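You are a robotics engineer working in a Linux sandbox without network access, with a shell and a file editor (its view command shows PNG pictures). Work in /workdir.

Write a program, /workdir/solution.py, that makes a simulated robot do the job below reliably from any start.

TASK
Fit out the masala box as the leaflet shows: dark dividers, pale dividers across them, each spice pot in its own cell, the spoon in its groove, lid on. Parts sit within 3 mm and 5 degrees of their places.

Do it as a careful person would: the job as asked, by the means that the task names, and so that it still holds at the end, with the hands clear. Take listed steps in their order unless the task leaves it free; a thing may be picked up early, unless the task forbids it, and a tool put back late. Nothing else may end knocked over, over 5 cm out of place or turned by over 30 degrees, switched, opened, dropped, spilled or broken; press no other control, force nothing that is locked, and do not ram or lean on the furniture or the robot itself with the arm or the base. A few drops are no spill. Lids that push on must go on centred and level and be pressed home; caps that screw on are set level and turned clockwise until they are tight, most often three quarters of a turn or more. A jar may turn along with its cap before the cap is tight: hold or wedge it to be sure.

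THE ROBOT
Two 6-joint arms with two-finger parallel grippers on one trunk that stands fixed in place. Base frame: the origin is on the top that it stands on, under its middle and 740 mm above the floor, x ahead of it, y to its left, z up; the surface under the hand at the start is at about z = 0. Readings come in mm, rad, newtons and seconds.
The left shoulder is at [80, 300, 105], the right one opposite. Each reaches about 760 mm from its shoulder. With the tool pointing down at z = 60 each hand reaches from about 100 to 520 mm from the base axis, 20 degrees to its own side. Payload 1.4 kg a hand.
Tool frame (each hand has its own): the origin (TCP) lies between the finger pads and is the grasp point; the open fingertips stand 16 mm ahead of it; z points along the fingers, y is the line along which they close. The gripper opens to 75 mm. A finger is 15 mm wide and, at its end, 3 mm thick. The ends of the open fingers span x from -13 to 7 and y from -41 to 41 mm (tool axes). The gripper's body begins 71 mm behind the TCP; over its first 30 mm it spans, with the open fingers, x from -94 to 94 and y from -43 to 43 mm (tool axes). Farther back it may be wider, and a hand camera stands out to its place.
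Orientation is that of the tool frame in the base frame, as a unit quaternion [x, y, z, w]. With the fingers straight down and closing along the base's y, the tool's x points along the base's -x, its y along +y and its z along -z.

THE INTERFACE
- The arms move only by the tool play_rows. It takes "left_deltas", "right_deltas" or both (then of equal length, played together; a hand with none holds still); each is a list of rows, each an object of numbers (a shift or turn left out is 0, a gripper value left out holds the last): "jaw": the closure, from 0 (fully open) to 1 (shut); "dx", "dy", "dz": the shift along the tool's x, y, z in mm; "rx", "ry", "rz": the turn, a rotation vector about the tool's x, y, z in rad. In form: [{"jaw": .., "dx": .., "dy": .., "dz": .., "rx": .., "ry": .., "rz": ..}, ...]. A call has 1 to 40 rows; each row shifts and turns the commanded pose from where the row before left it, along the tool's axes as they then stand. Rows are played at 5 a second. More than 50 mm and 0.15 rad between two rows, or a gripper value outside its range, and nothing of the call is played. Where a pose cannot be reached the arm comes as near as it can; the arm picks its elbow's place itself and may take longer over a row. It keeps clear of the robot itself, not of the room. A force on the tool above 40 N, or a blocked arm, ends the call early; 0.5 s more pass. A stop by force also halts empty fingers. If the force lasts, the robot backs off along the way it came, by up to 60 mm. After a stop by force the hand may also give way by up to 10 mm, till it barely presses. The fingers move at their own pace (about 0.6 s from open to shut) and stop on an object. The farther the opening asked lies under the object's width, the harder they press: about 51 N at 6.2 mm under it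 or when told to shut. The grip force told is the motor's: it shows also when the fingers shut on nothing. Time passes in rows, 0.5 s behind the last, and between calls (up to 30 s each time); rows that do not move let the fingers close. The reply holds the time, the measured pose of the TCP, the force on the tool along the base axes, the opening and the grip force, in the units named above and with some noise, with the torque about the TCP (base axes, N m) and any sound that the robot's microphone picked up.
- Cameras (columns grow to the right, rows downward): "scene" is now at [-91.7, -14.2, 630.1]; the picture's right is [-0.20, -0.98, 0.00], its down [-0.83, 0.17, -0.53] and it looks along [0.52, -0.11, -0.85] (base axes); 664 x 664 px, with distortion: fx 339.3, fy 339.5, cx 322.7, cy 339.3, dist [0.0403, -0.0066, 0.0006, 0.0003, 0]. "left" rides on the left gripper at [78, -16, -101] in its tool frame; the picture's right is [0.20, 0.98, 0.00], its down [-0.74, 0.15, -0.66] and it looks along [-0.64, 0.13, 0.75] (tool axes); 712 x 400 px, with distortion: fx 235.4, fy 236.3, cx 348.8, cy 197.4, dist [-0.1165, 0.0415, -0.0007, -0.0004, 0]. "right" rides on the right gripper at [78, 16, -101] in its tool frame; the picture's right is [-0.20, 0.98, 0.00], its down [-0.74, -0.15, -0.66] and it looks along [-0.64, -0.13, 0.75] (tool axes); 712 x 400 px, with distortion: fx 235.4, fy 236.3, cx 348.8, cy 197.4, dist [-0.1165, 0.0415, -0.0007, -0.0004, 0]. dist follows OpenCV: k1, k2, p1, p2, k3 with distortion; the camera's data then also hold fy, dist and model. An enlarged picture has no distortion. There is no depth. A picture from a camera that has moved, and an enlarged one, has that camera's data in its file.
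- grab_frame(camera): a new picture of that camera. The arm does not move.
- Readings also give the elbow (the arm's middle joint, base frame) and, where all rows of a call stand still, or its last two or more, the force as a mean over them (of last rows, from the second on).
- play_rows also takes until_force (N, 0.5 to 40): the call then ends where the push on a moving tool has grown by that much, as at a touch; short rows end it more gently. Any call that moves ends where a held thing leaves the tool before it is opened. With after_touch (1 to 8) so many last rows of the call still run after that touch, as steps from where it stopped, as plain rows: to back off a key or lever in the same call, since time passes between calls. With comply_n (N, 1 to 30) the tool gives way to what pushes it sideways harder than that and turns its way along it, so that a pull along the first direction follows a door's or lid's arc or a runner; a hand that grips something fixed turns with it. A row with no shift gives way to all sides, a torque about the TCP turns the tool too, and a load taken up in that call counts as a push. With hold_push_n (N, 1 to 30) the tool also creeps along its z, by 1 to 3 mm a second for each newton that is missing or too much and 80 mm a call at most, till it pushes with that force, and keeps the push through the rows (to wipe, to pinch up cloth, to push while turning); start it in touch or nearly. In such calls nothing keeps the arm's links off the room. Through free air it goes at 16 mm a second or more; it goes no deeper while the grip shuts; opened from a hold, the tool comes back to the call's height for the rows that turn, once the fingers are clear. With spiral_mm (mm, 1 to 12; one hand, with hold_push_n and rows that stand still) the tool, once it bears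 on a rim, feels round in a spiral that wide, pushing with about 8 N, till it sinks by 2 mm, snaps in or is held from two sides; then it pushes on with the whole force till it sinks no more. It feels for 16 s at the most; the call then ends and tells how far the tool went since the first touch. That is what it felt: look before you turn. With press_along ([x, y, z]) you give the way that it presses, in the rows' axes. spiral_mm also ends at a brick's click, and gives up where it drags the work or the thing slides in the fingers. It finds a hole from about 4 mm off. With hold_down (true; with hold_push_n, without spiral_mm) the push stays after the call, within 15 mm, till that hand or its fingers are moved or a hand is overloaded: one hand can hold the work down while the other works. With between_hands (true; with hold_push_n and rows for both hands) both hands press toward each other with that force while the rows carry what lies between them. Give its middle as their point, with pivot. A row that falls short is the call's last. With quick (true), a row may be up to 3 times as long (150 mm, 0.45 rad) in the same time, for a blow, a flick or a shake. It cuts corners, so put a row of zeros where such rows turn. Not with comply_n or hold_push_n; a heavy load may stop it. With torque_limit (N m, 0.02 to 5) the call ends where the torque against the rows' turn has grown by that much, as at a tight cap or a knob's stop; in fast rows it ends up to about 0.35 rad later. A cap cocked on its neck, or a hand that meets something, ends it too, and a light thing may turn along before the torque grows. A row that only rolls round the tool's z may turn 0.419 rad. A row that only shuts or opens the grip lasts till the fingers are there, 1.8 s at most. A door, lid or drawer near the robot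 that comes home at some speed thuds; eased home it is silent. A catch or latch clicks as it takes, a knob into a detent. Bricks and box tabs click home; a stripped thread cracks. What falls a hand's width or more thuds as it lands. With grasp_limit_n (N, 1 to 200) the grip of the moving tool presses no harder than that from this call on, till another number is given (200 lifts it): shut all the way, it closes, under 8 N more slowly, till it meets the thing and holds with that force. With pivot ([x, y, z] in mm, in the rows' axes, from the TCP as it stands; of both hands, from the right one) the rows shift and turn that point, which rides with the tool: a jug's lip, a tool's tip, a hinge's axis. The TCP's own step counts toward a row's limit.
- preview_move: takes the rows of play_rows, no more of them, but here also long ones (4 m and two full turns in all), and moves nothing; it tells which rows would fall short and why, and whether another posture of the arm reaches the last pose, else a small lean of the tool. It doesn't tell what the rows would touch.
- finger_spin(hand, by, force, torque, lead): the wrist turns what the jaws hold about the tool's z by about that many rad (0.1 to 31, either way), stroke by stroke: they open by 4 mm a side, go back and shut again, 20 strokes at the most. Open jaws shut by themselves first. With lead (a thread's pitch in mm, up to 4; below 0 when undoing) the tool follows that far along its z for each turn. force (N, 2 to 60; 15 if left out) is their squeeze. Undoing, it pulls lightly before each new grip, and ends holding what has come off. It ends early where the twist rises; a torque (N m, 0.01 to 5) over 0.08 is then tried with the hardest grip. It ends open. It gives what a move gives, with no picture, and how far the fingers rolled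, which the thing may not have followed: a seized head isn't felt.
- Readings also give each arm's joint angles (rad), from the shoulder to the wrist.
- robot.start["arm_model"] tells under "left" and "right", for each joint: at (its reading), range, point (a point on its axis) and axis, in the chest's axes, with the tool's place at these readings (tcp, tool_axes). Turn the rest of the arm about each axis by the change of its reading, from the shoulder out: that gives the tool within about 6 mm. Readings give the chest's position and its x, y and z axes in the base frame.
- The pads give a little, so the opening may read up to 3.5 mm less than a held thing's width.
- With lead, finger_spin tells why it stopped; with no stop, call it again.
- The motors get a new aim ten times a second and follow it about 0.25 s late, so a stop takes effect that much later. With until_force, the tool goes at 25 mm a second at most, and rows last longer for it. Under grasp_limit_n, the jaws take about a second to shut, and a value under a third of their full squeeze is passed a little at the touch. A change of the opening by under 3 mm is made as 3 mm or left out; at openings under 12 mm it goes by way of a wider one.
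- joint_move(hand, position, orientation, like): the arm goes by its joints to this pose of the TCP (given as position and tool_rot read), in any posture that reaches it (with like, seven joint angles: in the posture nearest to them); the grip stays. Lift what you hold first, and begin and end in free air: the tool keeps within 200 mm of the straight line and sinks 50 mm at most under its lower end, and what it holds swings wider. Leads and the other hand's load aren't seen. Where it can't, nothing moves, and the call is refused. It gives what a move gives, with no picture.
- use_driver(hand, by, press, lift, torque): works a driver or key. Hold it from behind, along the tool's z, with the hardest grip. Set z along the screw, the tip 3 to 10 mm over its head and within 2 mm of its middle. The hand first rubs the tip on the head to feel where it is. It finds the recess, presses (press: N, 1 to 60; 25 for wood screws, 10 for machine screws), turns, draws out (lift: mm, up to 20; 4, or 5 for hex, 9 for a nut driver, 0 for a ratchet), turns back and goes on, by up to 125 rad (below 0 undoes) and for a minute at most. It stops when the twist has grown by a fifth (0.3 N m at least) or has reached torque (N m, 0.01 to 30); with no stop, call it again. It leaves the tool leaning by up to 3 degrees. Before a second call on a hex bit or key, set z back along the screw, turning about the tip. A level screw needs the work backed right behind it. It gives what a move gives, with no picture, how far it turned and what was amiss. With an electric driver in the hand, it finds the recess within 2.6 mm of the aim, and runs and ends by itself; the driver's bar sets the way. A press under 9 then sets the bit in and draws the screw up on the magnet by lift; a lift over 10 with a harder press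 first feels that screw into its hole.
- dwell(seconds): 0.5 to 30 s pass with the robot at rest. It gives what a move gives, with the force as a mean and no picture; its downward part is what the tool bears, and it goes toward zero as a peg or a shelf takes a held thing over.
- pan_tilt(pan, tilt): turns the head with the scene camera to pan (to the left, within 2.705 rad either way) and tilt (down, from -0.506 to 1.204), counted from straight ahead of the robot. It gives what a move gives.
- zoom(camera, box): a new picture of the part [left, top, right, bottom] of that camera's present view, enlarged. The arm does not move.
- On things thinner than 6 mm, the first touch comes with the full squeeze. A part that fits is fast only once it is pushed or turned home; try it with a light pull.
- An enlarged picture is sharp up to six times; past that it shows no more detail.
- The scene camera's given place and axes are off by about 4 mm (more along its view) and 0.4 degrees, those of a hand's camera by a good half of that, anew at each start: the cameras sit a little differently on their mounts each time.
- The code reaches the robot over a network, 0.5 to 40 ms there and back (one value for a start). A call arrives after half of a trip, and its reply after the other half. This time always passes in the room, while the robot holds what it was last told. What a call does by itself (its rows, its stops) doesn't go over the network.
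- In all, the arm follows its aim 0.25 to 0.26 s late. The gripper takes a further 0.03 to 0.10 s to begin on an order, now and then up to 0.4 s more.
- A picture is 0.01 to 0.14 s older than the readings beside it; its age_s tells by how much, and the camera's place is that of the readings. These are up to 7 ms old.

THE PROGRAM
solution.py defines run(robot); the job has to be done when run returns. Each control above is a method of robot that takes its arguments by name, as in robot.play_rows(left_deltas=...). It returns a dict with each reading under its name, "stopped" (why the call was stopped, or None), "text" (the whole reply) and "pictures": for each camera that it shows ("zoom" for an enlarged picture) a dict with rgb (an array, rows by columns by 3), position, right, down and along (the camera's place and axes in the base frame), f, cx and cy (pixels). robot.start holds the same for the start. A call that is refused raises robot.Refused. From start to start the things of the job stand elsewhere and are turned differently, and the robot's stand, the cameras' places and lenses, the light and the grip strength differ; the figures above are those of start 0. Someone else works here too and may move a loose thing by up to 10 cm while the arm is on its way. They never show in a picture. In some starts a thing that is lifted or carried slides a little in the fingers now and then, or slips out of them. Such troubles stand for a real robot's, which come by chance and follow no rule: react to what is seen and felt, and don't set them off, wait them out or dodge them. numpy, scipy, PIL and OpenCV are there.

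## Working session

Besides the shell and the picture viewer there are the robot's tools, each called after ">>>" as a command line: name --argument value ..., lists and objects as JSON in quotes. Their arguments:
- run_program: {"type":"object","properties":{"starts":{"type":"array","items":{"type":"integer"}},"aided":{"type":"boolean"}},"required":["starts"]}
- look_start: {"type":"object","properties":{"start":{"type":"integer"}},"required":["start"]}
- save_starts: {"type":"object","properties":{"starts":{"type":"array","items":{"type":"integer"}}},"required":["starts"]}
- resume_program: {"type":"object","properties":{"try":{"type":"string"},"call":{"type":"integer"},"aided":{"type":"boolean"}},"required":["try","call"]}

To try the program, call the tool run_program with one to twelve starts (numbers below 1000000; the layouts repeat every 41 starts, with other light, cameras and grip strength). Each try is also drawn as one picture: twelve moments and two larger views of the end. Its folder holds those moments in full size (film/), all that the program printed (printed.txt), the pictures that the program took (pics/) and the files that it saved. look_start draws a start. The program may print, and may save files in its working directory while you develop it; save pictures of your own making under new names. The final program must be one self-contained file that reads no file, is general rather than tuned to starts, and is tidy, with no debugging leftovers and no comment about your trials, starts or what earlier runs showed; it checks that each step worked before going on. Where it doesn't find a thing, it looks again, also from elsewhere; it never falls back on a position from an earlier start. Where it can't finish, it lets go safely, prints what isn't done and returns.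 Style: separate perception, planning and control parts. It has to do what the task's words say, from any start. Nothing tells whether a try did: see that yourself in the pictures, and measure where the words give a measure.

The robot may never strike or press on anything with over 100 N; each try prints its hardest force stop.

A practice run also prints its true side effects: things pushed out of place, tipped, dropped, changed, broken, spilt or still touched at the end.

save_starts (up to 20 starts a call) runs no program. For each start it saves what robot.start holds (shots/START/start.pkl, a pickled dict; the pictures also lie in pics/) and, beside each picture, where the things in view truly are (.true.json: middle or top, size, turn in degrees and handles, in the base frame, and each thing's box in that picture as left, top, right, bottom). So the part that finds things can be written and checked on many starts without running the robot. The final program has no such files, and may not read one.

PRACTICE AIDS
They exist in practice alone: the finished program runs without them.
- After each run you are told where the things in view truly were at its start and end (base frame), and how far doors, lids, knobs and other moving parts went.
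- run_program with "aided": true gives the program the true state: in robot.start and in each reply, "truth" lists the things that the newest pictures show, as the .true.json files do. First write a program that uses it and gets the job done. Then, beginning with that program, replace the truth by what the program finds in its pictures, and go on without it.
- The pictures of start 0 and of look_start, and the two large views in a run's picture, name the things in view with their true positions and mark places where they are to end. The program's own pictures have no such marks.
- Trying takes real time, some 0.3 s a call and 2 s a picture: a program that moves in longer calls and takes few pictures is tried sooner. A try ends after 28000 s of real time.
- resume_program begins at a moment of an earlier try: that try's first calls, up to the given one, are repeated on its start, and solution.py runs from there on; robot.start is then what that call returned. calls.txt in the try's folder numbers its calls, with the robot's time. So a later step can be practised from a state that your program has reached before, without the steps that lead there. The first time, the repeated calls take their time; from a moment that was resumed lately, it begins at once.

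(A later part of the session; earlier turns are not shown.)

```bash
cd /workdir/dev; cat s/40_fitting.py s/45_search.py
```

```text
# ======================================================================================
# Perception: pictures, and fitting the parts' edges to them
# ======================================================================================

def camera_pose(picture):
    axes = np.array([picture["right"], picture["down"], picture["along"]]).T
    return pose(Rotation.from_matrix(axes).as_matrix(), picture["position"])


class Lens:
    def __init__(self, picture):
        self.size = np.array(picture["rgb"].shape[1::-1])
        self.f = np.array([picture["f"], picture.get("fy", picture["f"])])
        self.centre = np.array([picture["cx"], picture["cy"]])
        self.dist = np.array(picture.get("dist", np.zeros(5)), float)

    def pixels(self, points):
        """Pixels of points in the camera's axes; those behind or beside it land far outside."""
        x, y = np.moveaxis(points[..., :2] / np.maximum(points[..., 2:], 1e-3), -1, 0)
        k1, k2, p1, p2, k3 = self.dist
        r = np.minimum(x * x + y * y, 5.0)
        gain = 1 + r * (k1 + r * (k2 + r * k3))
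        bent = np.stack([x * gain + 2 * p1 * x * y + p2 * (r + 2 * x * x),
                         y * gain + 2 * p2 * x * y + p1 * (r + 2 * y * y)], -1)
        return np.where(points[..., 2:] > 5, np.clip(bent * self.f + self.centre, -9999, 9999), -9999.0)

    def rays(self, pixels):
        K = np.array([[self.f[0], 0, self.centre[0]], [0, self.f[1], self.centre[1]], [0, 0, 1]])
        plane = cv2.undistortPoints(np.array(pixels, float)[:, None], K, self.dist)[:, 0]
        return np.c_[plane, np.ones(len(plane))]

    def shows(self, pixels, border=4):
        return ((pixels > border) & (pixels < self.size - 1 - border)).all(-1)


def chroma(logs):
    """Red and blue against green, which the light's strength does not change."""
    return logs[..., [0, 2]] - logs[..., 1:2]


def sample(image, pixels):
    pixels = pixels.astype(np.float32)
    values = cv2.remap(image, pixels[..., 0], pixels[..., 1], cv2.INTER_LINEAR, borderMode=cv2.BORDER_REPLICATE)
    return values.reshape(*pixels.shape[:2], -1)


class View:
    """A picture, the pose of its camera, and a mask of where the robot is in the way."""

    def __init__(self, picture, camera, table_chroma=None):
        self.lens, self.camera = Lens(picture), camera
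        self.light = cv2.GaussianBlur(picture["rgb"].astype(np.float32) + 8, (0, 0), 0.6)
        self.logs = np.log(self.light)
        self.covered = np.zeros(self.logs.shape[:2], np.uint8)
        if table_chroma is not None:
            self.mark_table(table_chroma)

    def mark_table(self, table_chroma):
        """Rates each pixel from 0, the table's colour, to 1, that of something else."""
        unlike = np.linalg.norm(chroma(cv2.GaussianBlur(self.logs, (0, 0), 0.7)) - table_chroma, axis=-1)
        self.foreign = np.clip((unlike - 0.14) / 0.22, 0, 1).astype(np.float32)

    def project(self, points):
        return self.lens.pixels(apply(inv(self.camera), points))

    def on_level(self, pixels, z=0.0):
        """The points at height z that these pixels show."""
        rays = self.lens.rays(pixels) @ self.camera[:3, :3].T
        return self.camera[:3, 3] + rays * ((z - self.camera[2, 3]) / np.minimum(rays[:, 2:], -1e-3))

    def cover(self, points, margin=3.0):
        """Masks the convex hull of these points."""
        local = apply(inv(self.camera), points)
        pixels = self.lens.pixels(local[local[:, 2] > 5])
        if len(pixels) >= 3:
            hull = cv2.convexHull(np.round(pixels).astype(np.int32))
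            cv2.fillConvexPoly(self.covered, hull, 1)
            cv2.polylines(self.covered, [hull], True, 1, max(1, int(2 * margin)))

    def open_at(self, pixels):
        inside = self.lens.shows(pixels)
        column, row = np.moveaxis(np.where(inside[..., None], pixels, 0).astype(int), -1, 0)
        return inside & (self.covered[row, column] == 0)


def hidden_by(solids, eye, points, skin=0.08):
    """Whether any of the solids, each a shape and its pose, hides each point from the eye."""
    hidden = np.zeros(len(points), bool)
    for shape, T in solids:
        back = inv(T)
        hidden |= shape.hides(apply(back, eye), apply(back, points), skin)
    return hidden


def edge_peaks(image, pixels, normals, reach, stride, polarity=None, count=4):
    """The strongest steps of an image along each normal: their offsets in pixels and their sizes.

    Without a polarity any step counts, and its size is taken in proportion to the brightness.
    """
    offsets = np.arange(-reach - 2, reach + 3) * stride
    line = pixels[:, None] + offsets[:, None] * normals[:, None]
    along = (normals[:, ::-1] * (-stride, stride))[:, None]
    profile = sum(sample(image, line + k * along) for k in range(-2, 3)) / 5
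    step = profile[:, 2:] - profile[:, :-2]
    size = np.linalg.norm(step, axis=2) if polarity is None else step[..., 0] * polarity[:, None]
    before, here, after = size[:, :-2], size[:, 1:-1], size[:, 2:]
    peak = (here > before) & (here >= after) & (here > 0)
    between_pixels = np.where(peak, 0.5 * (before - after) / np.minimum(before - 2 * here + after, -1e-9), 0)
    if polarity is None:
        here = np.linalg.norm(np.log(profile[:, 3:-1] / profile[:, 1:-3]), axis=2)
    best = np.argsort(-here * peak, axis=1)[:, :count]
    return (np.take_along_axis(offsets[2:-2] + stride * between_pixels, best, 1),
            np.take_along_axis(here * peak, best, 1))


class Fit:
    """Finds the pose of a rigid group of parts from their edges in one or more views.

    parts are shapes with their poses in the group's frame, others are solids that stand around.
    guess and cov tell what is known beforehand. The result is in pose; score tells from 0 to 1
    how well the edges were met, count how many points of them were in view, and noise is the
    covariance that the pictures alone leave.
    """

    def __init__(self, views, parts, guess, cov, others=(), starts=120):
        self.views, self.parts, self.others = views, parts, list(others)
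        self.guess, self.cov, self.pose = guess, cov, guess
        self.score, self.count, self.noise = 0.0, 0, cov
        self.random = np.random.default_rng(0)
        # Silhouettes against the table lead from a rough guess; all the edges finish.
        search = cov
        for _ in range(2 if self._swing(cov) > 7 else 0):
            if self._step(True, search, starts):
                search = search / 6
        while self._swing(search) > 5 and self._step(False, search, starts):
            search = search / 4
        for narrower, tries in ((1, starts), (16, starts // 6), (100, 1)):
            if not self._step(False, search / narrower, tries):
                self.score = 0.0

    def _swing(self, cov):
        """By how many pixels the edges move, typically, within this covariance."""
        slopes = [self._edges(view, 150)[3] for view in self.views]
        return max((np.sqrt(np.mean((J @ cov * J).sum(1))) for J in slopes if len(J)), default=0.0)

    def _solids(self):
        return [(shape, self.pose @ T) for shape, T in self.parts] + self.others

    def _edges(self, view, most):
        """The edge points in view: pixels, normals, and how each moves along its normal with the pose."""
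        eye, points, tangents = view.camera[:3, 3], [], []
        for shape, T in self.parts:
            p, t = shape.outline(apply(inv(self.pose @ T), eye))
            points.append(apply(T, p))
            tangents.append(t @ T[:3, :3].T)
        points, tangents = np.vstack(points), np.vstack(tangents)
        to_camera = inv(view.camera) @ self.pose
        keep = np.flatnonzero(view.open_at(view.lens.pixels(apply(to_camera, points))))
        keep = self.random.permutation(keep)[:3 * most]
        keep = keep[~hidden_by(self._solids(), eye, apply(self.pose, points[keep]))][:most]
        points, tangents = points[keep], tangents[keep]
        pixels = view.lens.pixels(apply(to_camera, points))
        moves = np.stack([view.lens.pixels(apply(to_camera, points + 0.01 * axis)) - pixels
                          for axis in np.eye(3)], 1) / 0.01
        along = np.einsum("ni,nij->nj", tangents, moves)
        normals = along[:, ::-1] * (1, -1) / (np.linalg.norm(along, axis=1)[:, None] + 1e-9)
        slopes = np.einsum("nij,nj->ni", moves, normals)
        return points, pixels, normals, np.c_[slopes, np.cross(points, slopes)]

    def _matches(self, view, by_silhouette, search, most):
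        """For each edge point in view: its slopes, and the offsets and worth of the steps it may lie on."""
        _, pixels, normals, J = self._edges(view, 3 * most if by_silhouette else most)
        if len(J) < 4:
            return None
        reach = 3 * np.sqrt(np.percentile((J @ search * J).sum(1), 90)) + 3
        if not by_silhouette:
            stride = max(1.0, reach / 20)
            image = view.light if stride < 1.3 else cv2.GaussianBlur(view.light, (0, 0), 0.5 * stride)
            offsets, sizes = edge_peaks(image, pixels, normals, int(reach / stride), stride, count=5)
            return J, offsets, sizes ** 2 / (sizes ** 2 + 0.06 ** 2)
        gap = max(2.0, view.lens.f[0] / 300)
        behind, ahead = (hidden_by(self._solids(), view.camera[:3, 3], view.on_level(pixels + s * gap * normals, 0.2), 0)
                         for s in (-1, 1))
        rim = behind != ahead
        if rim.sum() < 25:
            return None
        stride = max(1.0, reach / 30)
        image = cv2.GaussianBlur(view.foreign, (0, 0), 0.6 * stride)
        offsets, sizes = edge_peaks(image, pixels[rim], normals[rim], int(reach / stride), stride,
                                    np.where(ahead[rim], 1, -1), 5)
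        return J[rim], offsets, sizes ** 2 / (sizes ** 2 + 0.2 ** 2)

    def _step(self, by_silhouette, search, tries):
        """Slides the edges onto the pictures' steps from many starts and keeps the best outcome."""
        found = [self._matches(view, by_silhouette, search, 350 if tries > 1 else 1500) for view in self.views]
        found = [match for match in found if match]
        if not found:
            return False
        J, offsets, worth = (np.vstack(part) for part in zip(*found))
        prior, so_far = np.linalg.inv(self.cov), change(self.guess, self.pose)
        moves = self.random.normal(size=(tries, 6)) @ np.linalg.cholesky(search).T * 1.2
        moves[0] = 0
        swing = np.sqrt(np.mean((J @ search * J).sum(1)))
        finest = max(2.0 if by_silhouette else 1.0, swing / 6)
        products = (J[:, :, None] * J[:, None]).reshape(len(J), 36)
        for width in np.geomspace(max(swing / 1.5, finest), finest, 7):
            misses = offsets - (moves @ J.T)[..., None]
            weights = worth / (1 + (misses / width) ** 2) ** 2
            nearest = weights.argmax(2)[..., None]
            weights, misses = (np.take_along_axis(part, nearest, 2)[..., 0] for part in (weights, misses))
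            trust = min(1.0, 300 / len(J)) / width ** 2
            information = trust * (weights @ products).reshape(-1, 6, 6)
            pull = trust * (weights * misses) @ J - (so_far + moves) @ prior
            moves += np.linalg.solve(information + prior, pull[..., None])[..., 0]
        total = so_far + moves
        best = np.argmax(weights.mean(1) - 0.002 * (total @ prior * total).sum(1))
        self.pose = self.pose @ twist(moves[best])
        self.score, self.count = weights[best].mean(), len(J)
        self.noise = np.linalg.inv(information[best] + 1e-4 * prior)
        return True


# ======================================================================================
# Perception: finding the parts from afar, by their colours on a top-down map
# ======================================================================================

# Red and blue against green, and brightness against the table's, all as logarithms.
POT_COLOURS = {"yellow": (0.29, -1.39, 0.22), "red": (1.07, -0.14, -0.79), "green": (-0.22, -0.71, 0.08),
               "black": (0.09, -0.06, -0.78), "white": (0.02, -0.05, 0.49), "brown": (0.33, -0.35, -0.48),
               "orange": (0.69, -0.72, -0.21), "pink": (0.63, 0.19, -0.2), "beige": (0.12, -0.3, 0.29)}
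MATERIALS = {"wood": ((0.36, -0.29, -0.7), (0.17, 0.17, 0.6)), "pale": ((0.15, -0.34, 0.1), (0.17, 0.17, 0.35)),
             "dark": ((0.1, -0.12, -1.2), (0.25, 0.25, 0.45)), "paper": ((0.02, -0.07, 0.35), (0.09, 0.09, 0.4))}


def table_colour(view):
    """The commonest chroma in front of the robot, and the brightness that goes with it."""
    pixels = view.project(grid(np.arange(0, 600, 8), np.arange(-500, 500, 8), [0]))
    logs = sample(view.logs, pixels[None, view.open_at(pixels)])[0]
    tints = chroma(logs)
    counts, reds, blues = np.histogram2d(*tints.T, bins=50, range=((-1, 1), (-1, 1)))
    red, blue = np.unravel_index(cv2.blur(counts, (3, 3)).argmax(), counts.shape)
    alike = np.hypot(*(tints - (reds[red] + 0.02, blues[blue] + 0.02)).T) < 0.1
    return np.median(tints[alike], 0), np.median(logs[alike, 1])


def frame_of(x, y, width):
    """The four strips that lie round a rectangle of these half sizes."""
    return [(-x - width, x + width, s * y, s * (y + width)) for s in (-1, 1)] + \
           [(s * x, s * (x + width), -y, y) for s in (-1, 1)]


def pattern_of(thing, world):
    """How a thing looks from above: the height to look at, and strips that show or lack a material."""
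    if thing.kind == "box":
        return 20, [("wood", 1.0, frame_of(76, 92, 16)), ("foreign", 0.7, [(-70, 70, -85, 85)]),
                    ("wood", -0.7, frame_of(110, 126, 12))]
    if thing.kind == "lid":
        return 24, [("wood", 1.0, frame_of(86, 102, 12)), ("wood", -0.3, frame_of(112, 128, 10)),
                    ("wood", -1.0, [(-62, 62, 22, 78), (-62, 62, -78, -22)])]
    if thing.kind == "leaflet":
        return 0, [("paper", 1.0, [(3, 110, -195, 195)]), ("paper", -1.0, [(-30, -6, -210, 210)]),
                   ("paper", -0.5, [(-20, 70, 235, 265), (-20, 70, -265, -235)])]
    if thing.kind == "rack":
        strips = [(part.kind, 0.3, [(-85, 85, part.place[1, 3] - 5, part.place[1, 3] + 5)]) for part in world.on(thing)]
        return 20, strips + [("foreign", 0.5, [(-50, 50, -45, 45)]), ("foreign", -0.5, frame_of(100, 62, 10))]
    if thing.kind == "rest":
        return 12, [("pale", 1.0, [(-52, 52, -4, 4)]), ("foreign", 0.3, [(-38, 38, -11, 11)]),
                    ("foreign", -1.0, frame_of(64, 24, 10))]
    raise ValueError(thing.kind)


class TopView:
    """A view laid out as a map at one height."""

    CELL, LOW, HIGH = 3.0, np.array([-200.0, -850.0]), np.array([950.0, 900.0])

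    def __init__(self, view, z, brightness):
        x, y = np.meshgrid(*(np.arange(a, b, self.CELL) for a, b in zip(self.LOW, self.HIGH)))
        self.points = np.stack([x, y, np.full_like(x, z)], -1)
        pixels = view.project(self.points)
        logs = sample(view.logs, pixels)
        self.open = view.open_at(pixels)
        self.colour = np.dstack([chroma(logs), logs[..., 1] - brightness])
        self.foreign = sample(view.foreign, pixels)[..., 0]

    def material(self, name):
        if name == "foreign":
            share = self.foreign
        else:
            middle, width = MATERIALS[name]
            share = np.exp(-0.5 * (((self.colour - middle) / width) ** 2).sum(-1))
        return np.where(self.open, share, 0.3).astype(np.float32)

    def table_points(self):
        """The outline of the largest patch of the table's colour."""
        bare = cv2.morphologyEx((self.open & (self.foreign < 0.1)).astype(np.uint8), cv2.MORPH_OPEN, np.ones((5, 5)))
        _, labels, stats, _ = cv2.connectedComponentsWithStats(bare)
        large = 1 + np.flatnonzero(stats[1:, cv2.CC_STAT_AREA] * self.CELL ** 2 > 100 ** 2)
        return self.points[np.isin(labels, large)][:, :2]

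    def _peaks(self, scores, count, gap):
        scores = scores.copy()
        for _ in range(count):
            row, column = np.unravel_index(scores.argmax(), scores.shape)
            yield scores[row, column], row, column
            cv2.circle(scores, (int(column), int(row)), int(gap / self.CELL), -9, -1)

    def places(self, pattern, allowed, count=3):
        """The poses at which a pattern fits best."""
        reach = int(1.42 * max(np.abs(strips).max() for _, _, strips in pattern) / self.CELL) + 1
        offsets = np.stack(np.meshgrid(*[np.arange(-reach, reach + 1) * self.CELL] * 2), -1)
        maps = {name: self.material(name) for name, _, _ in pattern}
        yaws, scores = np.arange(0, 360, 6) * DEG, []
        for yaw in yaws:
            x, y = np.moveaxis(offsets @ rz(yaw)[:2, :2], -1, 0)
            kernels = dict.fromkeys(maps, 0.0)
            for name, weight, strips in pattern:
                inside = np.any([((x - a) * (x - b) <= 0) & ((y - c) * (y - d) <= 0) for a, b, c, d in strips], 0)
                kernels[name] = kernels[name] + weight * inside / inside.sum()
            scores.append(sum(cv2.filter2D(maps[name], -1, kernels[name].astype(np.float32)) for name in maps))
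        best, which = np.where(allowed, np.max(scores, 0), -9).astype(np.float32), np.argmax(scores, 0)
        return [flat(*self.points[row, column, :2], yaws[which[row, column]])
                for _, row, column in self._peaks(best, count, 30)]

    def discs(self, allowed, count):
        """The places that look most like a pot's top: an even disc that differs from what lies round it."""
        offsets = np.arange(-12, 13) * self.CELL
        radius = np.hypot(*np.meshgrid(offsets, offsets))
        disc, ring = (((a <= radius) & (radius <= b)).astype(np.float32) for a, b in ((0, 17), (28, 35)))
        disc, ring = disc / disc.sum(), ring / ring.sum()
        colour = (self.colour * (1, 1, 0.6)).astype(np.float32)
        inner = cv2.filter2D(colour, -1, disc)
        uneven = np.sqrt(np.maximum(cv2.filter2D(colour ** 2, -1, disc) - inner ** 2, 0).sum(-1))
        foreign = self.material("foreign")
        scores = cv2.filter2D(foreign, -1, disc) - cv2.filter2D(foreign, -1, ring) - 1.5 * uneven
        peaks = self._peaks(np.where(allowed & self.open, scores, -9).astype(np.float32), count, 36)
        return [flat(*self.points[row, column, :2]) for score, row, column in peaks if score > 0.05]


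def top_colour(view, pot, brightness):
    """The colour of a pot's top at this pose, or None where too little of it shows."""
    pixels = view.project(apply(pot, np.vstack([circle(r, POT_HEIGHT, r * 2) for r in (5, 11, 17)])))
    shown = view.open_at(pixels)
    if shown.mean() < 0.3:
        return None
    logs = np.median(sample(view.logs, pixels[None, shown])[0], 0)
    return np.r_[chroma(logs), logs[1] - brightness]


def colour_gap(colour, name):
    return np.linalg.norm((colour - POT_COLOURS[name]) * (1, 0.8, 0.5))
```

```bash
cd /workdir/dev; cat s/50_eyes.py
```

```text
# ======================================================================================
# Perception: the cameras at work
# ======================================================================================

class FingerOutline:
    """The open fingers' silhouette as their own camera sees it, in the tool's frame."""

    CORNERS = np.array([(-39.0, 0.8, -29.4), (-3.15, -1.4, 10.2), (7.0, -0.65, 12.6), (8.8, 1.5, 12.7),
                        (8.9, 6.3, -14.6), (9.15, 17.3, -41.5)])

    def __init__(self, opening):
        points, tangents = [], []
        for a, b, count in zip(self.CORNERS, self.CORNERS[1:], (32, 6, 2, 20, 24)):
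            for side in (np.array([1, 1, 1]), np.array([1, -1, 1])):
                points.append((a + np.linspace(0.12, 0.88, count)[:, None] * (b - a) + (0, opening / 2, 0)) * side)
                tangents.append(np.tile((b - a) * side, (count, 1)))
        self.points, self.tangents = np.vstack(points), np.vstack(tangents)

    def outline(self, eye):
        return self.points, self.tangents

    def hides(self, eye, points, skin):
        return np.zeros(len(points), bool)


def alone(shape):
    return [(shape, np.eye(4))]


def cover_ball(view, centre, radius):
    way = centre - view.camera[:3, 3]
    across = np.cross(way, (0.01, 0.02, 1))
    across /= np.linalg.norm(across)
    view.cover(centre + circle(radius, 0, 12)[:, :2] @ (across, np.cross(way, across) / np.linalg.norm(way)), 1)


class Eyes:
    """Takes pictures and keeps the world's things, and the arms' models, in step with them.

    Where a method takes an arm, None stands for the scene camera.
    """

    # The least score at which each kind of thing counts as seen.
    ENOUGH = {"leaflet": 0.7, "box": 0.6, "lid": 0.58, "rack": 0.55, "rest": 0.5, "pot": 0.55,
              "spoon": 0.45, "dark": 0.5, "pale": 0.5}
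    # Turns of a thing that its pattern on the map leaves open.
    LOOKALIKES = {"box": (0, 90, 180, 270), "rest": (0, 180)}

    def __init__(self, robot, arms, world):
        self.robot, self.arms, self.world = robot, arms, world
        picture = robot.start["pictures"]["scene"]
        self.scene_lens, self.scene_given = Lens(picture), camera_pose(picture)
        self.scene_error, self.levelled = np.eye(4), False
        self.head = self.home = tuple(robot.start["head pan, tilt"])
        self.table_chroma = None
        self.table_chroma, self.brightness = table_colour(self._view(None, picture))
        self.first_view = self._view(None, picture)
        world.widen_table(TopView(self.first_view, 0, self.brightness).table_points())

    # ---- pictures ----

    def _camera(self, arm):
        return self.scene_given @ self.scene_error if arm is None else arm.pose @ arm.mount

    def _view(self, arm, picture):
        if arm is None:
            self.scene_given = camera_pose(picture)
        view = View(picture, self._camera(arm), self.table_chroma)
        for other in self.arms.values():
            tool, fingers = other.pose, finger_points(other.opening)
            for side in (-1, 1):
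                view.cover(apply(tool, fingers[fingers[:, 1] * side > 0]), view.lens.f[0] / 120)
            if other is arm:
                view.cover(apply(tool, grid((-94, -40, 20), (-50, 0, 50), (-56, -100))))
                continue
            body = body_balls(other.hand)
            balls = [*np.c_[apply(tool, body[:, :3]), body[:, 3]], *arm_balls(other.hand, other.q),
                     *((*BASES[other.hand][:2], z, 48) for z in (40, 100))]
            for *centre, radius in balls:
                cover_ball(view, np.array(centre), radius)
        return view

    def turn_head(self, pan=0.0):
        """Turns the head to this angle from where it first looked."""
        head = (self.home[0] + pan, self.home[1])
        if head != self.head:
            self.robot.pan_tilt(pan=head[0], tilt=head[1])
            self.head = head

    def picture(self, arm=None):
        name = "scene" if arm is None else arm.hand
        return self._view(arm, self.robot.grab_frame(camera=name)["pictures"][name])

    def close_up(self, arm, points, most=6.0):
        """An enlarged picture of the region round these points."""
        name, lens = ("scene", self.scene_lens) if arm is None else (arm.hand, arm.lens)
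        pixels = np.clip(lens.pixels(apply(inv(self._camera(arm)), points)), 0, lens.size - 1)
        low, high = pixels.min(0), pixels.max(0)
        size = lens.size * np.clip(((high - low + 8) / lens.size).max(), 1 / most, 0.99)
        corner = np.clip((low + high - size) / 2, 0, lens.size - 1 - size)
        box = [int(value) for value in (*corner, *(corner + size))]
        return self._view(arm, self.robot.zoom(camera=name, box=box)["pictures"]["zoom"])

    def look(self, arm, thing):
        """A picture of a thing from the hand, enlarged if the thing is small."""
        if thing.kind in ("pot", "rest", "spoon"):
            return self.close_up(arm, self._extent(thing, thing.pose, 20))
        return self.picture(arm)

    def _extent(self, thing, at, margin):
        corners = np.vstack([apply(T, shape.corners) for shape, T in self.world.group(thing)])
        return apply(at, grid(*zip(corners.min(0) - (margin, margin, 0), corners.max(0) + (margin, margin, 0))))

    def _doubt(self, arm, at):
        """How unsure a camera's pose is, as a covariance of a pose at which it looks."""
        if arm is None:
            camera = self._camera(None)
            cov = spread(0.5, 0.05) if self.levelled and self.head == self.home else spread((3, 3, 5), 0.3)
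        else:
            camera, cov = arm.pose, arm.model.doubt(arm.q)
        carry = adjoint(inv(at) @ camera)
        return carry @ cov @ carry.T

    def _slack(self, arm):
        """How far from its true place a thing may be that this camera has found."""
        return 1.5 if arm is None and self.head == self.home else 4.0

    def _seen(self, fit, thing, least=60, ease=0.0):
        return fit.score >= self.ENOUGH[thing.kind] - ease and fit.count >= least

    # ---- calibration ----

    def calibrate_mount(self, arm):
        """Finds how the camera sits on the hand from where the open fingers show."""
        fingers = FingerOutline(arm.opening)
        carry = adjoint(arm.mount)
        cov = carry @ spread((2, 2, 3.5), 0.25) @ carry.T
        views = [self.picture(arm), self.close_up(arm, apply(arm.pose, fingers.points))]
        for view in views:
            view.covered[:] = 0
        fit = Fit(views, alone(fingers), arm.pose, cov, starts=300)
        if fit.score > 0.6:
            arm.mount = inv(fit.pose) @ arm.pose @ arm.mount
        return fit.score > 0.6

    def calibrate_arm(self, arm):
        """Teaches the arm's model from one view of everything that stands on the table."""
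        box = self.world.box.pose
        parts = [(shape, inv(box) @ T) for shape, T in self.world.around(self.world.leaflet)]
        fit = Fit([self.picture(arm)], parts, box, self._doubt(arm, box) + spread(0.5, 0.1),
                  alone_at(self.world.leaflet), starts=400)
        return fit.score > 0.5 and fit.count > 300 and arm.model.learn(arm.q, box, fit.pose, fit.noise + spread(0.7, 0.15))

    def _level(self, fit):
        """Corrects the scene camera so that the box, as it was just seen, stands flat on the table."""
        camera = self._camera(None)
        H, cov = adjoint(inv(fit.pose) @ camera)[2:5], spread((3, 3, 5), 0.3)
        gain = cov @ H.T @ np.linalg.inv(H @ cov @ H.T + (fit.noise + spread(0.3, 0.05))[2:5, 2:5])
        self.scene_error = self.scene_error @ twist(gain @ -change(grounded(fit.pose), fit.pose)[2:5])
        self.levelled = True
        fit.pose = self._camera(None) @ inv(camera) @ fit.pose

    # ---- searching ----

    def survey(self, arm=None, view=None):
        """Looks in one view for all that stands on the table and is not known."""
        view = view or self.picture(arm)
        brightness = self._table_brightness(view)
        if arm is None:
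            self.world.widen_table(TopView(view, 0, brightness).table_points())
        for thing in (self.world.box, self.world.leaflet, self.world.lid, self.world.rack, self.world.rest):
            if not thing.known:
                self._search(arm, view, thing, brightness)
                view.camera = self._camera(arm)
        if not all(pot.known for pot in self.world.pots.values()):
            self._search_pots(arm, view, brightness)

    def _table_brightness(self, view):
        bare = (view.foreign < 0.05) & (view.covered == 0)
        return np.median(view.logs[bare, 1]) if bare.sum() > 2000 else self.brightness

    def _unexplained(self, top):
        """Where on a map there is room for something that is not known yet."""
        points = top.points.reshape(-1, 3)
        free = self.world.inside_table(points) > 0
        for shape, T in self.world.around():
            local = apply(inv(T), points[free])
            outside = np.maximum(shape.bounds[0] - local, local - shape.bounds[1])[:, :2].max(1)
            free[free] = outside > (-20 if shape is LEAFLET else 5)
        return free.reshape(top.open.shape)

    def _search(self, arm, view, thing, brightness):
        height, pattern = pattern_of(thing, self.world)
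        top = TopView(view, height, brightness)
        upright = pose(ry(LEAFLET_LEAN if thing.kind == "leaflet" else 0))
        for place in top.places(pattern, self._unexplained(top)):
            near = view if thing.kind == "leaflet" else self.close_up(arm, self._extent(thing, place, 25))
            guesses = [place @ flat(0, 0, turn * DEG) @ upright for turn in self.LOOKALIKES.get(thing.kind, (0,))]
            fits = [Fit([near], self.world.group(thing), guess, spread((7, 7, 1), (0.2, 0.2, 3.5)) + self._doubt(arm, guess),
                        self.world.around(thing)) for guess in guesses]
            fit = max(fits, key=lambda fit: fit.score)
            if self._seen(fit, thing, 150):
                if thing.kind == "box" and arm is None and self.head == self.home and not self.levelled:
                    self._level(fit)
                thing.put(None, grounded(fit.pose @ inv(upright)) @ upright, self._slack(arm))
                return

    def _search_pots(self, arm, view, brightness):
        missing = [colour for colour, pot in self.world.pots.items() if not pot.known]
        top = TopView(view, POT_HEIGHT, brightness)
        top.open &= ~hidden_by(self.world.around(), view.camera[:3, 3], top.points.reshape(-1, 3)).reshape(top.open.shape)
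        found = []
        for place in top.discs(self._unexplained(top), len(missing) + 5):
            if len(found) == len(missing):
                break
            if any(apart(place, other) < 45 for other, _ in found):
                continue
            near = self.close_up(arm, apply(place, grid((-50, 50), (-50, 50), (0, POT_HEIGHT))), 5)
            cov = spread((4, 4, 1), (0.2, 0.2, 0.01)) + self._doubt(arm, place)
            fit = Fit([near], alone(POT), place, cov, self.world.around())
            colour = top_colour(near, fit.pose, brightness)
            if fit.score >= self.ENOUGH["pot"] and fit.count > 80 and colour is not None:
                found.append((grounded(fit.pose), colour))
        gaps = np.array([[colour_gap(colour, name) for name in missing] for _, colour in found]).reshape(-1, len(missing))
        for i, j in zip(*linear_sum_assignment(gaps)):
            if gaps[i, j] < 0.4:
                self.world.pots[missing[j]].put(None, found[i][0], self._slack(arm))

    # ---- measuring from the hand ----

    def locate(self, arm, view, thing, slack=0.0):
        """The pose at which the hand's camera sees a thing that stands on the table, or None.

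        It is off by what the arm's model is off, so the hand reaches it all the better.
        """
        known, size = thing.pose, np.linalg.norm(thing.shape.bounds[1, :2])
        parts, others = self.world.group(thing), self.world.around(thing)
        if thing.kind == "rack":  # its dividers lean this way or that
            parts, others = parts[:1], others + [(shape, known @ T) for shape, T in parts[1:]]
        tries = []
        for doubt in (thing.doubt + slack, thing.doubt + slack + 4):
            own = spread((doubt, doubt, 0.4), (0.1, 0.1, 0.01 if thing.kind == "pot" else doubt / size / DEG))
            tries.append((Fit([view], parts, known, own + self._doubt(arm, known), others, int(80 + 40 * doubt)), own))
            if tries[0][0].score > max(self.ENOUGH[thing.kind], thing.score - 0.04):
                break
        fit, own = tries[-1] if tries[-1][0].score > tries[0][0].score + 0.02 else tries[0]
        if not self._seen(fit, thing, ease=0.14):
            return None
        in_tool = inv(arm.pose) @ fit.pose
        arm.model.learn(arm.q, known, fit.pose, fit.noise + own + spread(0.5, (0.1, 0.1, 5 if thing.kind == "pot" else 0.1)))
        view.camera = self._camera(arm)
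        thing.put(None, grounded(arm.pose @ in_tool))
        thing.score = fit.score
        return arm.pose @ in_tool

    def _either(self, views, thing, guess, narrow, wide, margin=0.05):
        """Fits a single part, within the wide covariance only if that fits clearly better.

        Returns its pose or None, and whether the wide one was needed.
        """
        fit, wider = (Fit(views, alone(thing.shape), guess, cov, self.world.around(thing), starts)
                      for cov, starts in ((narrow, 60), (narrow + wide, 250)))
        moved = wider.score * min(1.0, wider.count / max(fit.count, 1)) ** 0.5 > fit.score + margin
        if moved:
            log(f'   SLID {v6(inv(fit.pose) @ wider.pose)}')
            fit = wider
        return (fit.pose if self._seen(fit, thing, 30) else None), moved

    def in_box(self, view, thing, guess):
        """The pose of a part that should lie in the box at this guess, or None."""
        if thing.kind in SLOTS:
            fit = Fit([view], alone(thing.shape), guess, spread((0.6, 0.6, 0.5), (1.5, 0.3, 0.3)), self.world.around(thing))
            return guess if self._seen(fit, thing, 30) else None
        spin = 0.01 if thing.kind == "pot" else 1.0
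        return self._either([view], thing, guess, spread((1.5, 1.5, 0.3), (0.3, 0.3, spin)),
                            spread((2, 2, 5), (4, 4, 2 * spin)))[0]

    def in_hand(self, view, arm, thing):
        """Finds how a thing sits between the fingers, also if it has slid there. Returns whether it shows."""
        carry = adjoint(inv(thing.gripped) @ shift(z=9))
        spin = spread(0, (0, 0, 1.0 if thing.kind == "lid" else 0.0))
        slide = carry @ spread((5, 0.01, 5), (0.01, 7, 0.01)) @ carry.T + 16 * spin
        if thing.kind in SLOTS:
            ends = apply(thing.pose, thing.shape.corners)
            near_end = ends[apply(inv(arm.pose), ends)[:, 0] > 0]
            views = [self.close_up(arm, np.vstack([near_end, apply(arm.pose, grid((0, 75), (-12, 12), (-10, 10)))]))]
            seen, slid = self._either(views, thing, arm.pose @ thing.gripped,
                                      carry @ spread((0.5, 0.35, 0.4), 0.5) @ carry.T, slide, 0.08)
        else:
            seen, slid = self._either([view], thing, thing.pose,
                                      carry @ spread((1.2, 0.4, 1.2), (0.7, 1.0, 0.5)) @ carry.T + spin, slide)
        if seen is not None:
            thing.put(arm, inv(arm.pose) @ seen)
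            if slid:
                thing.gripped = thing.place
        return seen is not None


def alone_at(thing):
    return [(thing.shape, thing.pose)] if thing.known else []
```

```bash
cd /workdir/dev; cat s/60_planning.py s/70_control.py
```

```text
# ======================================================================================
# Planning
# ======================================================================================

@dataclass
class Handling:
    """How one kind of part is taken and set down."""

    width: float        # between the fingers
    top: float          # the height of what the fingers hold
    depth: float        # how far below that the fingertips go
    approach: float     # the opening on the way down to it
    release: float      # the opening that lets it go
    hover: float        # how far over its place it clears everything
    entry: float        # how far over its place it begins to go in
    play: float         # how well it is lined up before that
    seated: float       # how far over its place it may be let go
    grips: tuple        # the hand's headings on it, in degrees
    turns: tuple        # the turns that leave it looking the same
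    off_centre: float = 0.0     # how far towards the camera it is held, so that its end is in view
    best_tilt: float = 0.0      # the hand's tilt, in degrees, from which the camera sees it best

    def grip(self, heading, tilt):
        """The tool's pose in the part's frame."""
        R = pointing(heading, tilt)
        lowest = (np.array([(8, 0, FINGERTIP), (-5, 0, FINGERTIP)]) @ R[2]).min()
        middle = -rz(heading)[:, 0] * self.off_centre * (1 - 0.62 * max(0, tilt)) - R @ (0, 0, 9)
        return pose(R, (*middle[:2], self.top - self.depth - lowest))


ALL_ROUND, BOTH_WAYS = tuple(range(0, 360, 15)), (0, 180)
DIVIDER_HANDLING = Handling(4, DIVIDER_HEIGHT, 17, 22, 15, 38, 28, 1.1, 4.0, BOTH_WAYS, BOTH_WAYS, 12, 23)
HANDLING = {"dark": DIVIDER_HANDLING, "pale": DIVIDER_HANDLING,
            "pot": Handling(50, POT_HEIGHT, 14, 75, 58, 50, 28, 1.6, 4.0, ALL_ROUND, ALL_ROUND),
            "spoon": Handling(9, 6, 7, 32, 15, 36, 14, 1.6, 5.0, BOTH_WAYS, (0,)),
            "lid": Handling(20, 56, 17, 50, 45, 36, 10, 1.2, 3.5, ALL_ROUND, BOTH_WAYS)}
PICK_HOVER = 48.0
TILTS = np.array([0, 8, 16, 23, 30, 36, 42, 47, 52, -10, -20, -30]) * DEG

HULLS = {"box": Shape([(-98, 98, -114, 114, 0, RIM)], step=50),
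         "lid": Shape([(-98, 98, -114, 114, 0, 33)], drums=[(0, 0, 10, 33, 56)], step=50),
         "rack": Shape([(-88, 88, -50, 50, 0, 32)], step=50),
         "rest": Shape([(-56, 56, -15, 15, 0, 19)], step=50),
         "leaflet": Shape([(0, 70, -210, 210, 0, 300)], step=50), "pot": POT}
MAST = Shape([(-150, -70, -45, 45, 0, 700)], drums=[(-60, 0, 60, 0, 60)], step=200)
ARM_FOOT = Shape([(-36, 36, -100, 100, 0, 20)], drums=[(5, 0, 55, 0, 150)], step=200)
BEYOND_TABLE = 75.0


def raised(T, height):
    return shift(z=height) @ T


def load_points(thing):
    """Points on a carried thing, in its own frame."""
    if thing.kind == "pot":
        return np.vstack([circle(POT_RADIUS, z, 10) for z in (0, 21, POT_HEIGHT)])
    low, high = HULLS.get(thing.kind, thing.shape).bounds
    steps = [np.linspace(low[i], high[i], 2 + int((high[i] - low[i]) / 25)) for i in (0, 1)]
    return grid(*steps, (0, min(high[2], 33)))


def centred(thing, place):
    """A thing's place in the tool's frame once the fingers have closed on it and squared it."""
    axis = place[:3, 2] if thing.kind in ("pot", "lid") else None
    if axis is None:
        across = place[:3, 1] * np.sign(place[1, 1])
        turn = rot(np.cross(across, (0, 1, 0)))
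    else:
        turn = rot(np.cross(axis, axis * (1, 0, 1)))
    held = apply(place, (0, 0, HANDLING[thing.kind].top - 8))
    return pose(turn, held * (1, 0, 1)) @ shift(*-held) @ place


def misfit(thing, at, place):
    """How far a thing's farthest point lies beside its place, and how high its highest foot stands over it."""
    off = inv(place) @ at
    if thing.kind == "pot":
        return np.hypot(*off[:2, 3]), off[2, 3] + POT_RADIUS * np.sin(lean_of(off))
    feet = grid(*thing.shape.bounds.T[:2], [0])
    moved = apply(off, feet) - feet
    return np.abs(moved[:, :2]).max(), moved[:, 2].max()


def in_place(thing, base, target):
    if thing.base is not base or not thing.known:
        return False
    off = min((inv(target @ flat(0, 0, turn * DEG)) @ thing.place for turn in HANDLING[thing.kind].turns),
              key=lambda off: abs(yaw_of(off)))
    turned = thing.kind != "pot" and abs(yaw_of(off)) > 3.5 * DEG
    return np.hypot(*off[:2, 3]) < 2.4 and abs(off[2, 3]) < 2.4 and lean_of(off) < 4 * DEG and not turned


class Transfer:
    """One arm's way to take a thing and to set it down at target, a pose in the frame of base."""

    def __init__(self, cost, arm, grip, base, target):
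        self.cost, self.arm, self.grip, self.base, self.target = cost, arm, grip, base, target

    @property
    def goal(self):
        return self.target if self.base is None else self.base.pose @ self.target


class Planner:
    def __init__(self, world, arms):
        self.world, self.arms = world, arms

    # ---- room ----

    def _obstacles(self):
        """The things that stand in the way, each with a shape that covers it."""
        for thing in self.world.things:
            if thing.known and not isinstance(thing.base, Arm):
                if thing.kind in HULLS or thing.base is None:
                    yield thing, HULLS.get(thing.kind, thing.shape)

    def clearance(self, arm, stances, opening, load=None, touching=()):
        """The least gap to anything for each stance, a tool pose with its joints.

        The fingers may be in among the things given as touching. The other arm is taken to be parked.
        """
        fingers, body = finger_points(opening), body_balls(arm.hand)
        carried = np.zeros((0, 3)) if load is None else apply(load.place, load_points(load))
        hand = np.vstack([fingers, carried, body[:, :3]])
        links_at = np.array([arm_balls(arm.hand, q) for _, q in stances])
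        points = np.concatenate([[apply(T, hand) for T, _ in stances], links_at[..., :3]], 1)
        radii = np.r_[np.zeros(len(fingers) + len(carried)), body[:, 3], links_at[0, :, 3]]
        index = np.arange(len(radii))
        is_finger, is_link = index < len(fingers), index >= len(hand)
        flattened = points.reshape(-1, 3)

        def gaps_to(shape, T):
            return shape.distance(apply(inv(T), flattened)).reshape(points.shape[:2]) - radii

        gaps = np.where(is_finger & bool(touching), np.inf, points[..., 2] - radii)
        gaps = np.minimum(gaps, self.world.inside_table(flattened).reshape(gaps.shape) + BEYOND_TABLE - radii)
        gaps = np.minimum(gaps, gaps_to(MAST, np.eye(4)))
        for thing, hull in self._obstacles():
            gaps = np.minimum(gaps, np.where(is_finger & (thing in touching), np.inf, gaps_to(hull, thing.pose)))
        for other in self.arms.values():
            gaps = np.minimum(gaps, np.where(is_link & (other is arm), np.inf, gaps_to(ARM_FOOT, shift(*BASES[other.hand]))))
            if other is arm:
                balls, counted = links_at[:, None, :2], ~is_link
            else:
                body = body_balls(other.hand)
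                body[:, :3] = apply(tool_at(other.hand, other.park), body[:, :3])
                balls, counted = np.vstack([arm_balls(other.hand, other.park), body])[None, None], True
            between_balls = np.linalg.norm(points[:, :, None] - balls[..., :3], axis=-1) - balls[..., 3]
            gaps = np.minimum(gaps, np.where(counted, between_balls.min(2) - radii, np.inf))
        return gaps.min(1)

    def strain(self, arm, tools, hover, opening, touching):
        """What speaks against working at each of these tool poses and over it; infinite where it cannot be done."""
        costs, stances = np.full(len(tools), np.inf), {}
        for i, T in enumerate(tools):
            if joint_room(joints_for(arm.hand, T)) > -0.1:
                pair = [(at, arm.model.joints(at)) for at in (T, raised(T, hover))]
                if min(joint_room(q) for _, q in pair) > 0.03:
                    stances[i] = pair
        if stances:
            gaps = self.clearance(arm, sum(stances.values(), []), opening, touching=touching).reshape(-1, 2).min(1)
            for (i, pair), gap in zip(stances.items(), gaps):
                room, q = min(joint_room(q) for _, q in pair), pair[0][1]
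                if gap > 2.5:
                    costs[i] = (25 * max(0, 0.18 - room) + 6 * max(0, 0.8 - q[2]) + 0.5 * max(0, 14 - gap)
                                + 0.4 * abs(q[5]) + abs(q[4]))
        return costs

    # ---- which arm, which grip ----

    def _heading_costs(self, arm, thing, at, tilt, headings, hover, opening, touching):
        how = HANDLING[thing.kind]
        costs = self.strain(arm, [at @ how.grip(h * DEG, tilt) for h in headings], hover, opening, touching)
        return dict(zip(headings, costs))

    def transfers(self, thing, start, base, target, arms=None):
        """The best way for each arm that can take the thing from start to target, the best first."""
        how, best = HANDLING[thing.kind], {}
        goal = target if base is None else base.pose @ target
        for arm, tilt in itertools.product(arms or self.arms.values(), TILTS):
            slant = (0.1 * abs(tilt / DEG - how.best_tilt) * (3 if how.best_tilt else 1)
                     + (0.1 * max(0, abs(tilt) / DEG - 25)) ** 2 + (tilt < 0))
            if arm in best and best[arm].cost < slant:
                continue
            picks = self._heading_costs(arm, thing, start, tilt, how.grips, PICK_HOVER, how.approach, (thing, thing.base))
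            if min(picks.values()) == np.inf:
                continue
            places = self._heading_costs(arm, thing, goal, tilt, how.grips, how.hover + 10, how.release, (thing, base))
            cost, heading, turn = min((slant + picks[h] + places[(h + turn) % 360], h, turn)
                                      for h in how.grips for turn in how.turns)
            if cost < (best[arm].cost if arm in best else np.inf):
                best[arm] = Transfer(cost, arm, how.grip(heading * DEG, tilt), base, target @ flat(0, 0, turn * DEG))
        return sorted(best.values(), key=lambda transfer: transfer.cost)

    def pairing(self, things, targets):
        """Gives each of some things that are alike the target that suits it."""
        def cost(thing, target):
            options = self.transfers(thing, thing.pose, self.world.box, target)
            return options[0].cost if options else 1e3
        return min((list(zip(things, order)) for order in itertools.permutations(targets)),
                   key=lambda pairs: sum(cost(*pair) for pair in pairs))

    def free_spots(self, thing):
        """Places on the table with room for this thing, those in reach of both arms first."""
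        spots = grid(np.arange(130, 520, 35), np.arange(-560, 561, 35), [10])
        gaps = np.min([hull.distance(apply(inv(other.pose), spots)) for other, hull in self._obstacles() if other is not thing]
                      + [ARM_FOOT.distance(spots - base) - 50 for base in BASES.values()]
                      + [self.world.inside_table(spots) - 30], 0) - np.linalg.norm(thing.shape.bounds[1, :2])
        spots, gaps = spots[gaps > 5], gaps[gaps > 5]
        order = np.argsort(np.hypot(spots[:, 0] - 230, 1.3 * spots[:, 1]) - 4 * np.minimum(gaps, 35))
        return [flat(x, y) for x, y, _ in spots[order]]

    def next_transfer(self, thing, base, target):
        """The transfer to make now: straight to the target, or first to a spot from where that is easier."""
        options = self.transfers(thing, thing.pose, base, target)
        if thing.kind == "pot" and (not options or options[0].cost > 13):
            for spot in self.free_spots(thing)[:6]:
                onward = self.transfers(thing, spot, base, target)
                first = onward and self.transfers(thing, thing.pose, None, spot)
                if first:
                    first[0].cost = max(first[0].cost, onward[0].cost) + 5
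                    options.append(first[0])
        if not options:
            raise Trouble(f"no arm can bring the {thing.name} to its place")
        return min(options, key=lambda transfer: transfer.cost)

    # ---- ways ----

    def _way(self, arm, end, load, rise, pull):
        """Stances from here to the joints given, lifted by rise and drawn in by pull on the way."""
        here, there = arm.pose, arm.model.true(end)
        count = int(max(np.abs(end - arm.q).max() / 0.1, (np.linalg.norm(there[:3, 3] - here[:3, 3]) + 2 * rise) / 25)) + 2
        lowest, stances = min(here[2, 3], there[2, 3]), []
        for part in np.linspace(0, 1, count + 1)[1:-1]:
            hump = min(1.0, 5 * min(part, 1 - part))
            along = part * part * (3 - 2 * part)
            q = arm.q + (end - arm.q) * along
            T = arm.model.true(q)
            if load is not None:
                up = (T @ load.place)[:3, 2]
                T[:3, :3] = rot(np.cross(up, (0, 0, 1)) * min(1.0, 2 * hump)) @ T[:3, :3]
            T[:3, 3] -= rz(q[0])[:, 0] * pull * hump
            T[2, 3] = max(T[2, 3], lowest + (max(here[2, 3], there[2, 3], lowest + rise) - lowest) * hump * (rise > 0))
            bent = arm.model.joints(T)
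            q = np.clip(q if bent is None or np.abs(bent - q).max() > 1.2 else bent, JOINT_LOW + 0.02, JOINT_HIGH - 0.02)
            stances.append((arm.model.true(q), q))
        return [(here, arm.q), *stances, (there, end)]

    def route(self, arm, end):
        """Joint angles along a clear way to these."""
        load = self.world.load(arm)
        best, most = None, -np.inf
        for rise, pull in ((25, 0), (0, 0), (55, 0), (25, 70), (100, 0), (70, 130), (70, -90), (170, 50), (170, -120)):
            stances = self._way(arm, end, load, rise, pull)
            gaps = self.clearance(arm, stances, max(arm.opening, 60 * (load is None)), load)
            from_start, to_end = ([np.linalg.norm(T[:3, 3] - stances[i][0][:3, 3]) for T, _ in stances] for i in (0, -1))
            wanted = np.minimum(18, np.minimum(gaps[0] + 0.15 * np.array(from_start), gaps[-1] + 0.15 * np.array(to_end)) - 3)
            spare = (gaps - wanted).min()
            if spare > most:
                best, most = stances, spare
            if spare >= 0:
                break
        if most < -12:
            raise Trouble(f"the {arm.hand} arm has no clear way")
        return [q for _, q in best[1:]]

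    def aside(self, arm):
        """The stance in which a loaded arm keeps its load upright and is least in the way."""
        load, options = self.world.load(arm), []
        for swing, far in itertools.product(np.arange(-60, 61, 20) * DEG, (260, 340, 420)):
            R = rz(swing - arm.q[0]) @ arm.pose[:3, :3]
            T = pose(R, BASES[arm.hand] + rz(swing)[:, 0] * far + (0, 0, 150))
            q = arm.model.joints(T)
            if joint_room(q) > 0.03 and self.clearance(arm, [(T, q)], arm.opening, load)[0] > 25:
                options.append((abs(T[1, 3]) - 0.5 * T[0, 3], q))
        return max(options, key=lambda option: option[0])[1] if options else arm.q

    def viewpoints(self, arm, point):
        """Clear stances from which the hand's camera overlooks this point, with differing wrists."""
        way = point[:2] - BASES[arm.hand][:2]
        azimuth, far = np.arctan2(way[1], way[0]), np.hypot(*way)
        for roll, height, back in ((0, 200, 110), (45, 150, 70), (-45, 150, 70), (0, 130, 60), (25, 230, 160)):
            for tilt in (12, 20, 30, 40):
                R = rz(azimuth) @ ry(-tilt * DEG) @ pointing(roll * DEG)
                ahead = rz(azimuth + 0.6 * roll * DEG)[:, 0] * (back + 2.5 * (tilt - 12))
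                T = pose(R, BASES[arm.hand] + rz(azimuth)[:, 0] * np.clip(far, 330, 560) - ahead + (0, 0, height))
                q = arm.model.joints(T)
                if joint_room(q) > 0.05 and self.clearance(arm, [(T, q)], FULL_OPENING)[0] > 30:
                    yield q
                    break


# ======================================================================================
# Control
# ======================================================================================

def straight(start, end, step=30.0, turn=0.12):
    """Poses along a straight line, the last of them at its end."""
    way = change(start, end)
    count = int(max(np.linalg.norm(way[:3]) / step, np.linalg.norm(way[3:]) / turn)) + 1
    return [between(start, end, (i + 1) / count) for i in range(count)]


def offset_like(T, actual, wanted):
    """T, shifted and turned about its own origin as it takes to get from actual to wanted."""
    return pose(wanted[:3, :3] @ actual[:3, :3].T @ T[:3, :3], T[:3, 3] + wanted[:3, 3] - actual[:3, 3])


class Hands:
    """Moves the arms. Tool poses are true ones, as far as the arms' models know them."""

    def __init__(self, robot, arms, planner):
        self.robot, self.arms, self.planner = robot, arms, planner

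    def _take(self, reply):
        for arm in self.arms.values():
            arm.read(reply)
        return reply

    def play(self, arm, aims, jaw=None, **options):
        """Leads the commanded pose through these aims. Returns why that was stopped, or None."""
        for first in range(0, len(aims), 40):
            rows = []
            for aim in aims[first:first + 40]:
                rows.append(dict(zip(("dx", "dy", "dz", "rx", "ry", "rz"), change(arm.aim, aim).tolist())))
                arm.aim = aim
            if jaw is not None:
                rows[0]["jaw"] = float(jaw)
            self.reply = self._take(self.robot.play_rows(**{f"{arm.hand}_deltas": rows}, **options))
            if self.reply["stopped"] or "hold_push_n" in options:
                arm.aim, arm.aim_sure = arm.reading, False
                return self.reply["stopped"]
        return None

    def _anchor(self, arm):
        """Makes the commanded pose a known one again; the hand must be in free air."""
        if not arm.aim_sure:
            aim = arm.reading
            try:
                self._take(self.robot.joint_move(hand=arm.hand, position=aim[:3, 3].tolist(),
                                                 orientation=Rotation.from_matrix(aim[:3, :3]).as_quat().tolist()))
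                arm.aim, arm.aim_sure = aim, True
            except self.robot.Refused:
                arm.aim = aim

    def travel(self, arm, end, opening=None):
        """Takes the arm along a clear way to these joint angles."""
        for other in self.arms.values():
            if other is not arm and not other.parked and end is not arm.park:
                self.travel(other, other.park)
        self._anchor(arm)
        aims = [arm.aim]
        for q in self.planner.route(arm, end):
            aims += straight(aims[-1], tool_at(arm.hand, q), 45, 0.14)
        stopped = self.play(arm, aims[1:], None if opening is None else 1 - opening / FULL_OPENING)
        if stopped:
            raise Trouble(stopped)

    def travel_to(self, arm, tool, opening=None):
        end = arm.model.joints(tool)
        if joint_room(end) < 0:
            raise Trouble(f"the {arm.hand} arm cannot get there")
        self.travel(arm, end, opening)

    def aim_for(self, arm, tool):
        """The command that brings the tool to this pose, if it trails its command as it does now."""
        return offset_like(arm.aim, arm.reading, arm.reading_at(tool))

    def go(self, arm, tool, step=20.0, **options):
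        """Moves in a straight line. Returns why that was stopped, or None."""
        aims = straight(arm.aim, self.aim_for(arm, tool), step)
        return self.play(arm, aims + aims[-1:], **options)

    def settle(self, arm, tool, level=1.0, height=2.0, turn=0.5, tries=4):
        """Corrects until the readings put the tool this near to the pose, in mm and degrees."""
        for _ in range(tries):
            off = arm.pose[:3, 3] - tool[:3, 3]
            if np.hypot(*off[:2]) < level and abs(off[2]) < height and np.linalg.norm(change(arm.pose, tool)[3:]) < turn * DEG:
                return
            stopped = self.go(arm, tool)
            if stopped:
                raise Trouble(stopped)

    def wiggle(self, arm, aim, place, radius, turn):
        """Circles what the hand holds at this place in it, twisting it to and fro, and comes back."""
        middle = aim @ place
        path = [flat(radius * np.cos(a), radius * np.sin(a), turn * np.sin(0.6 * a)) for a in np.arange(1, 13) * np.pi / 3]
        self.play(arm, [middle @ step @ inv(place) for step in path] + [aim])

    def jaws(self, arm, opening):
        self.play(arm, [arm.aim], 1 - opening / FULL_OPENING)
```

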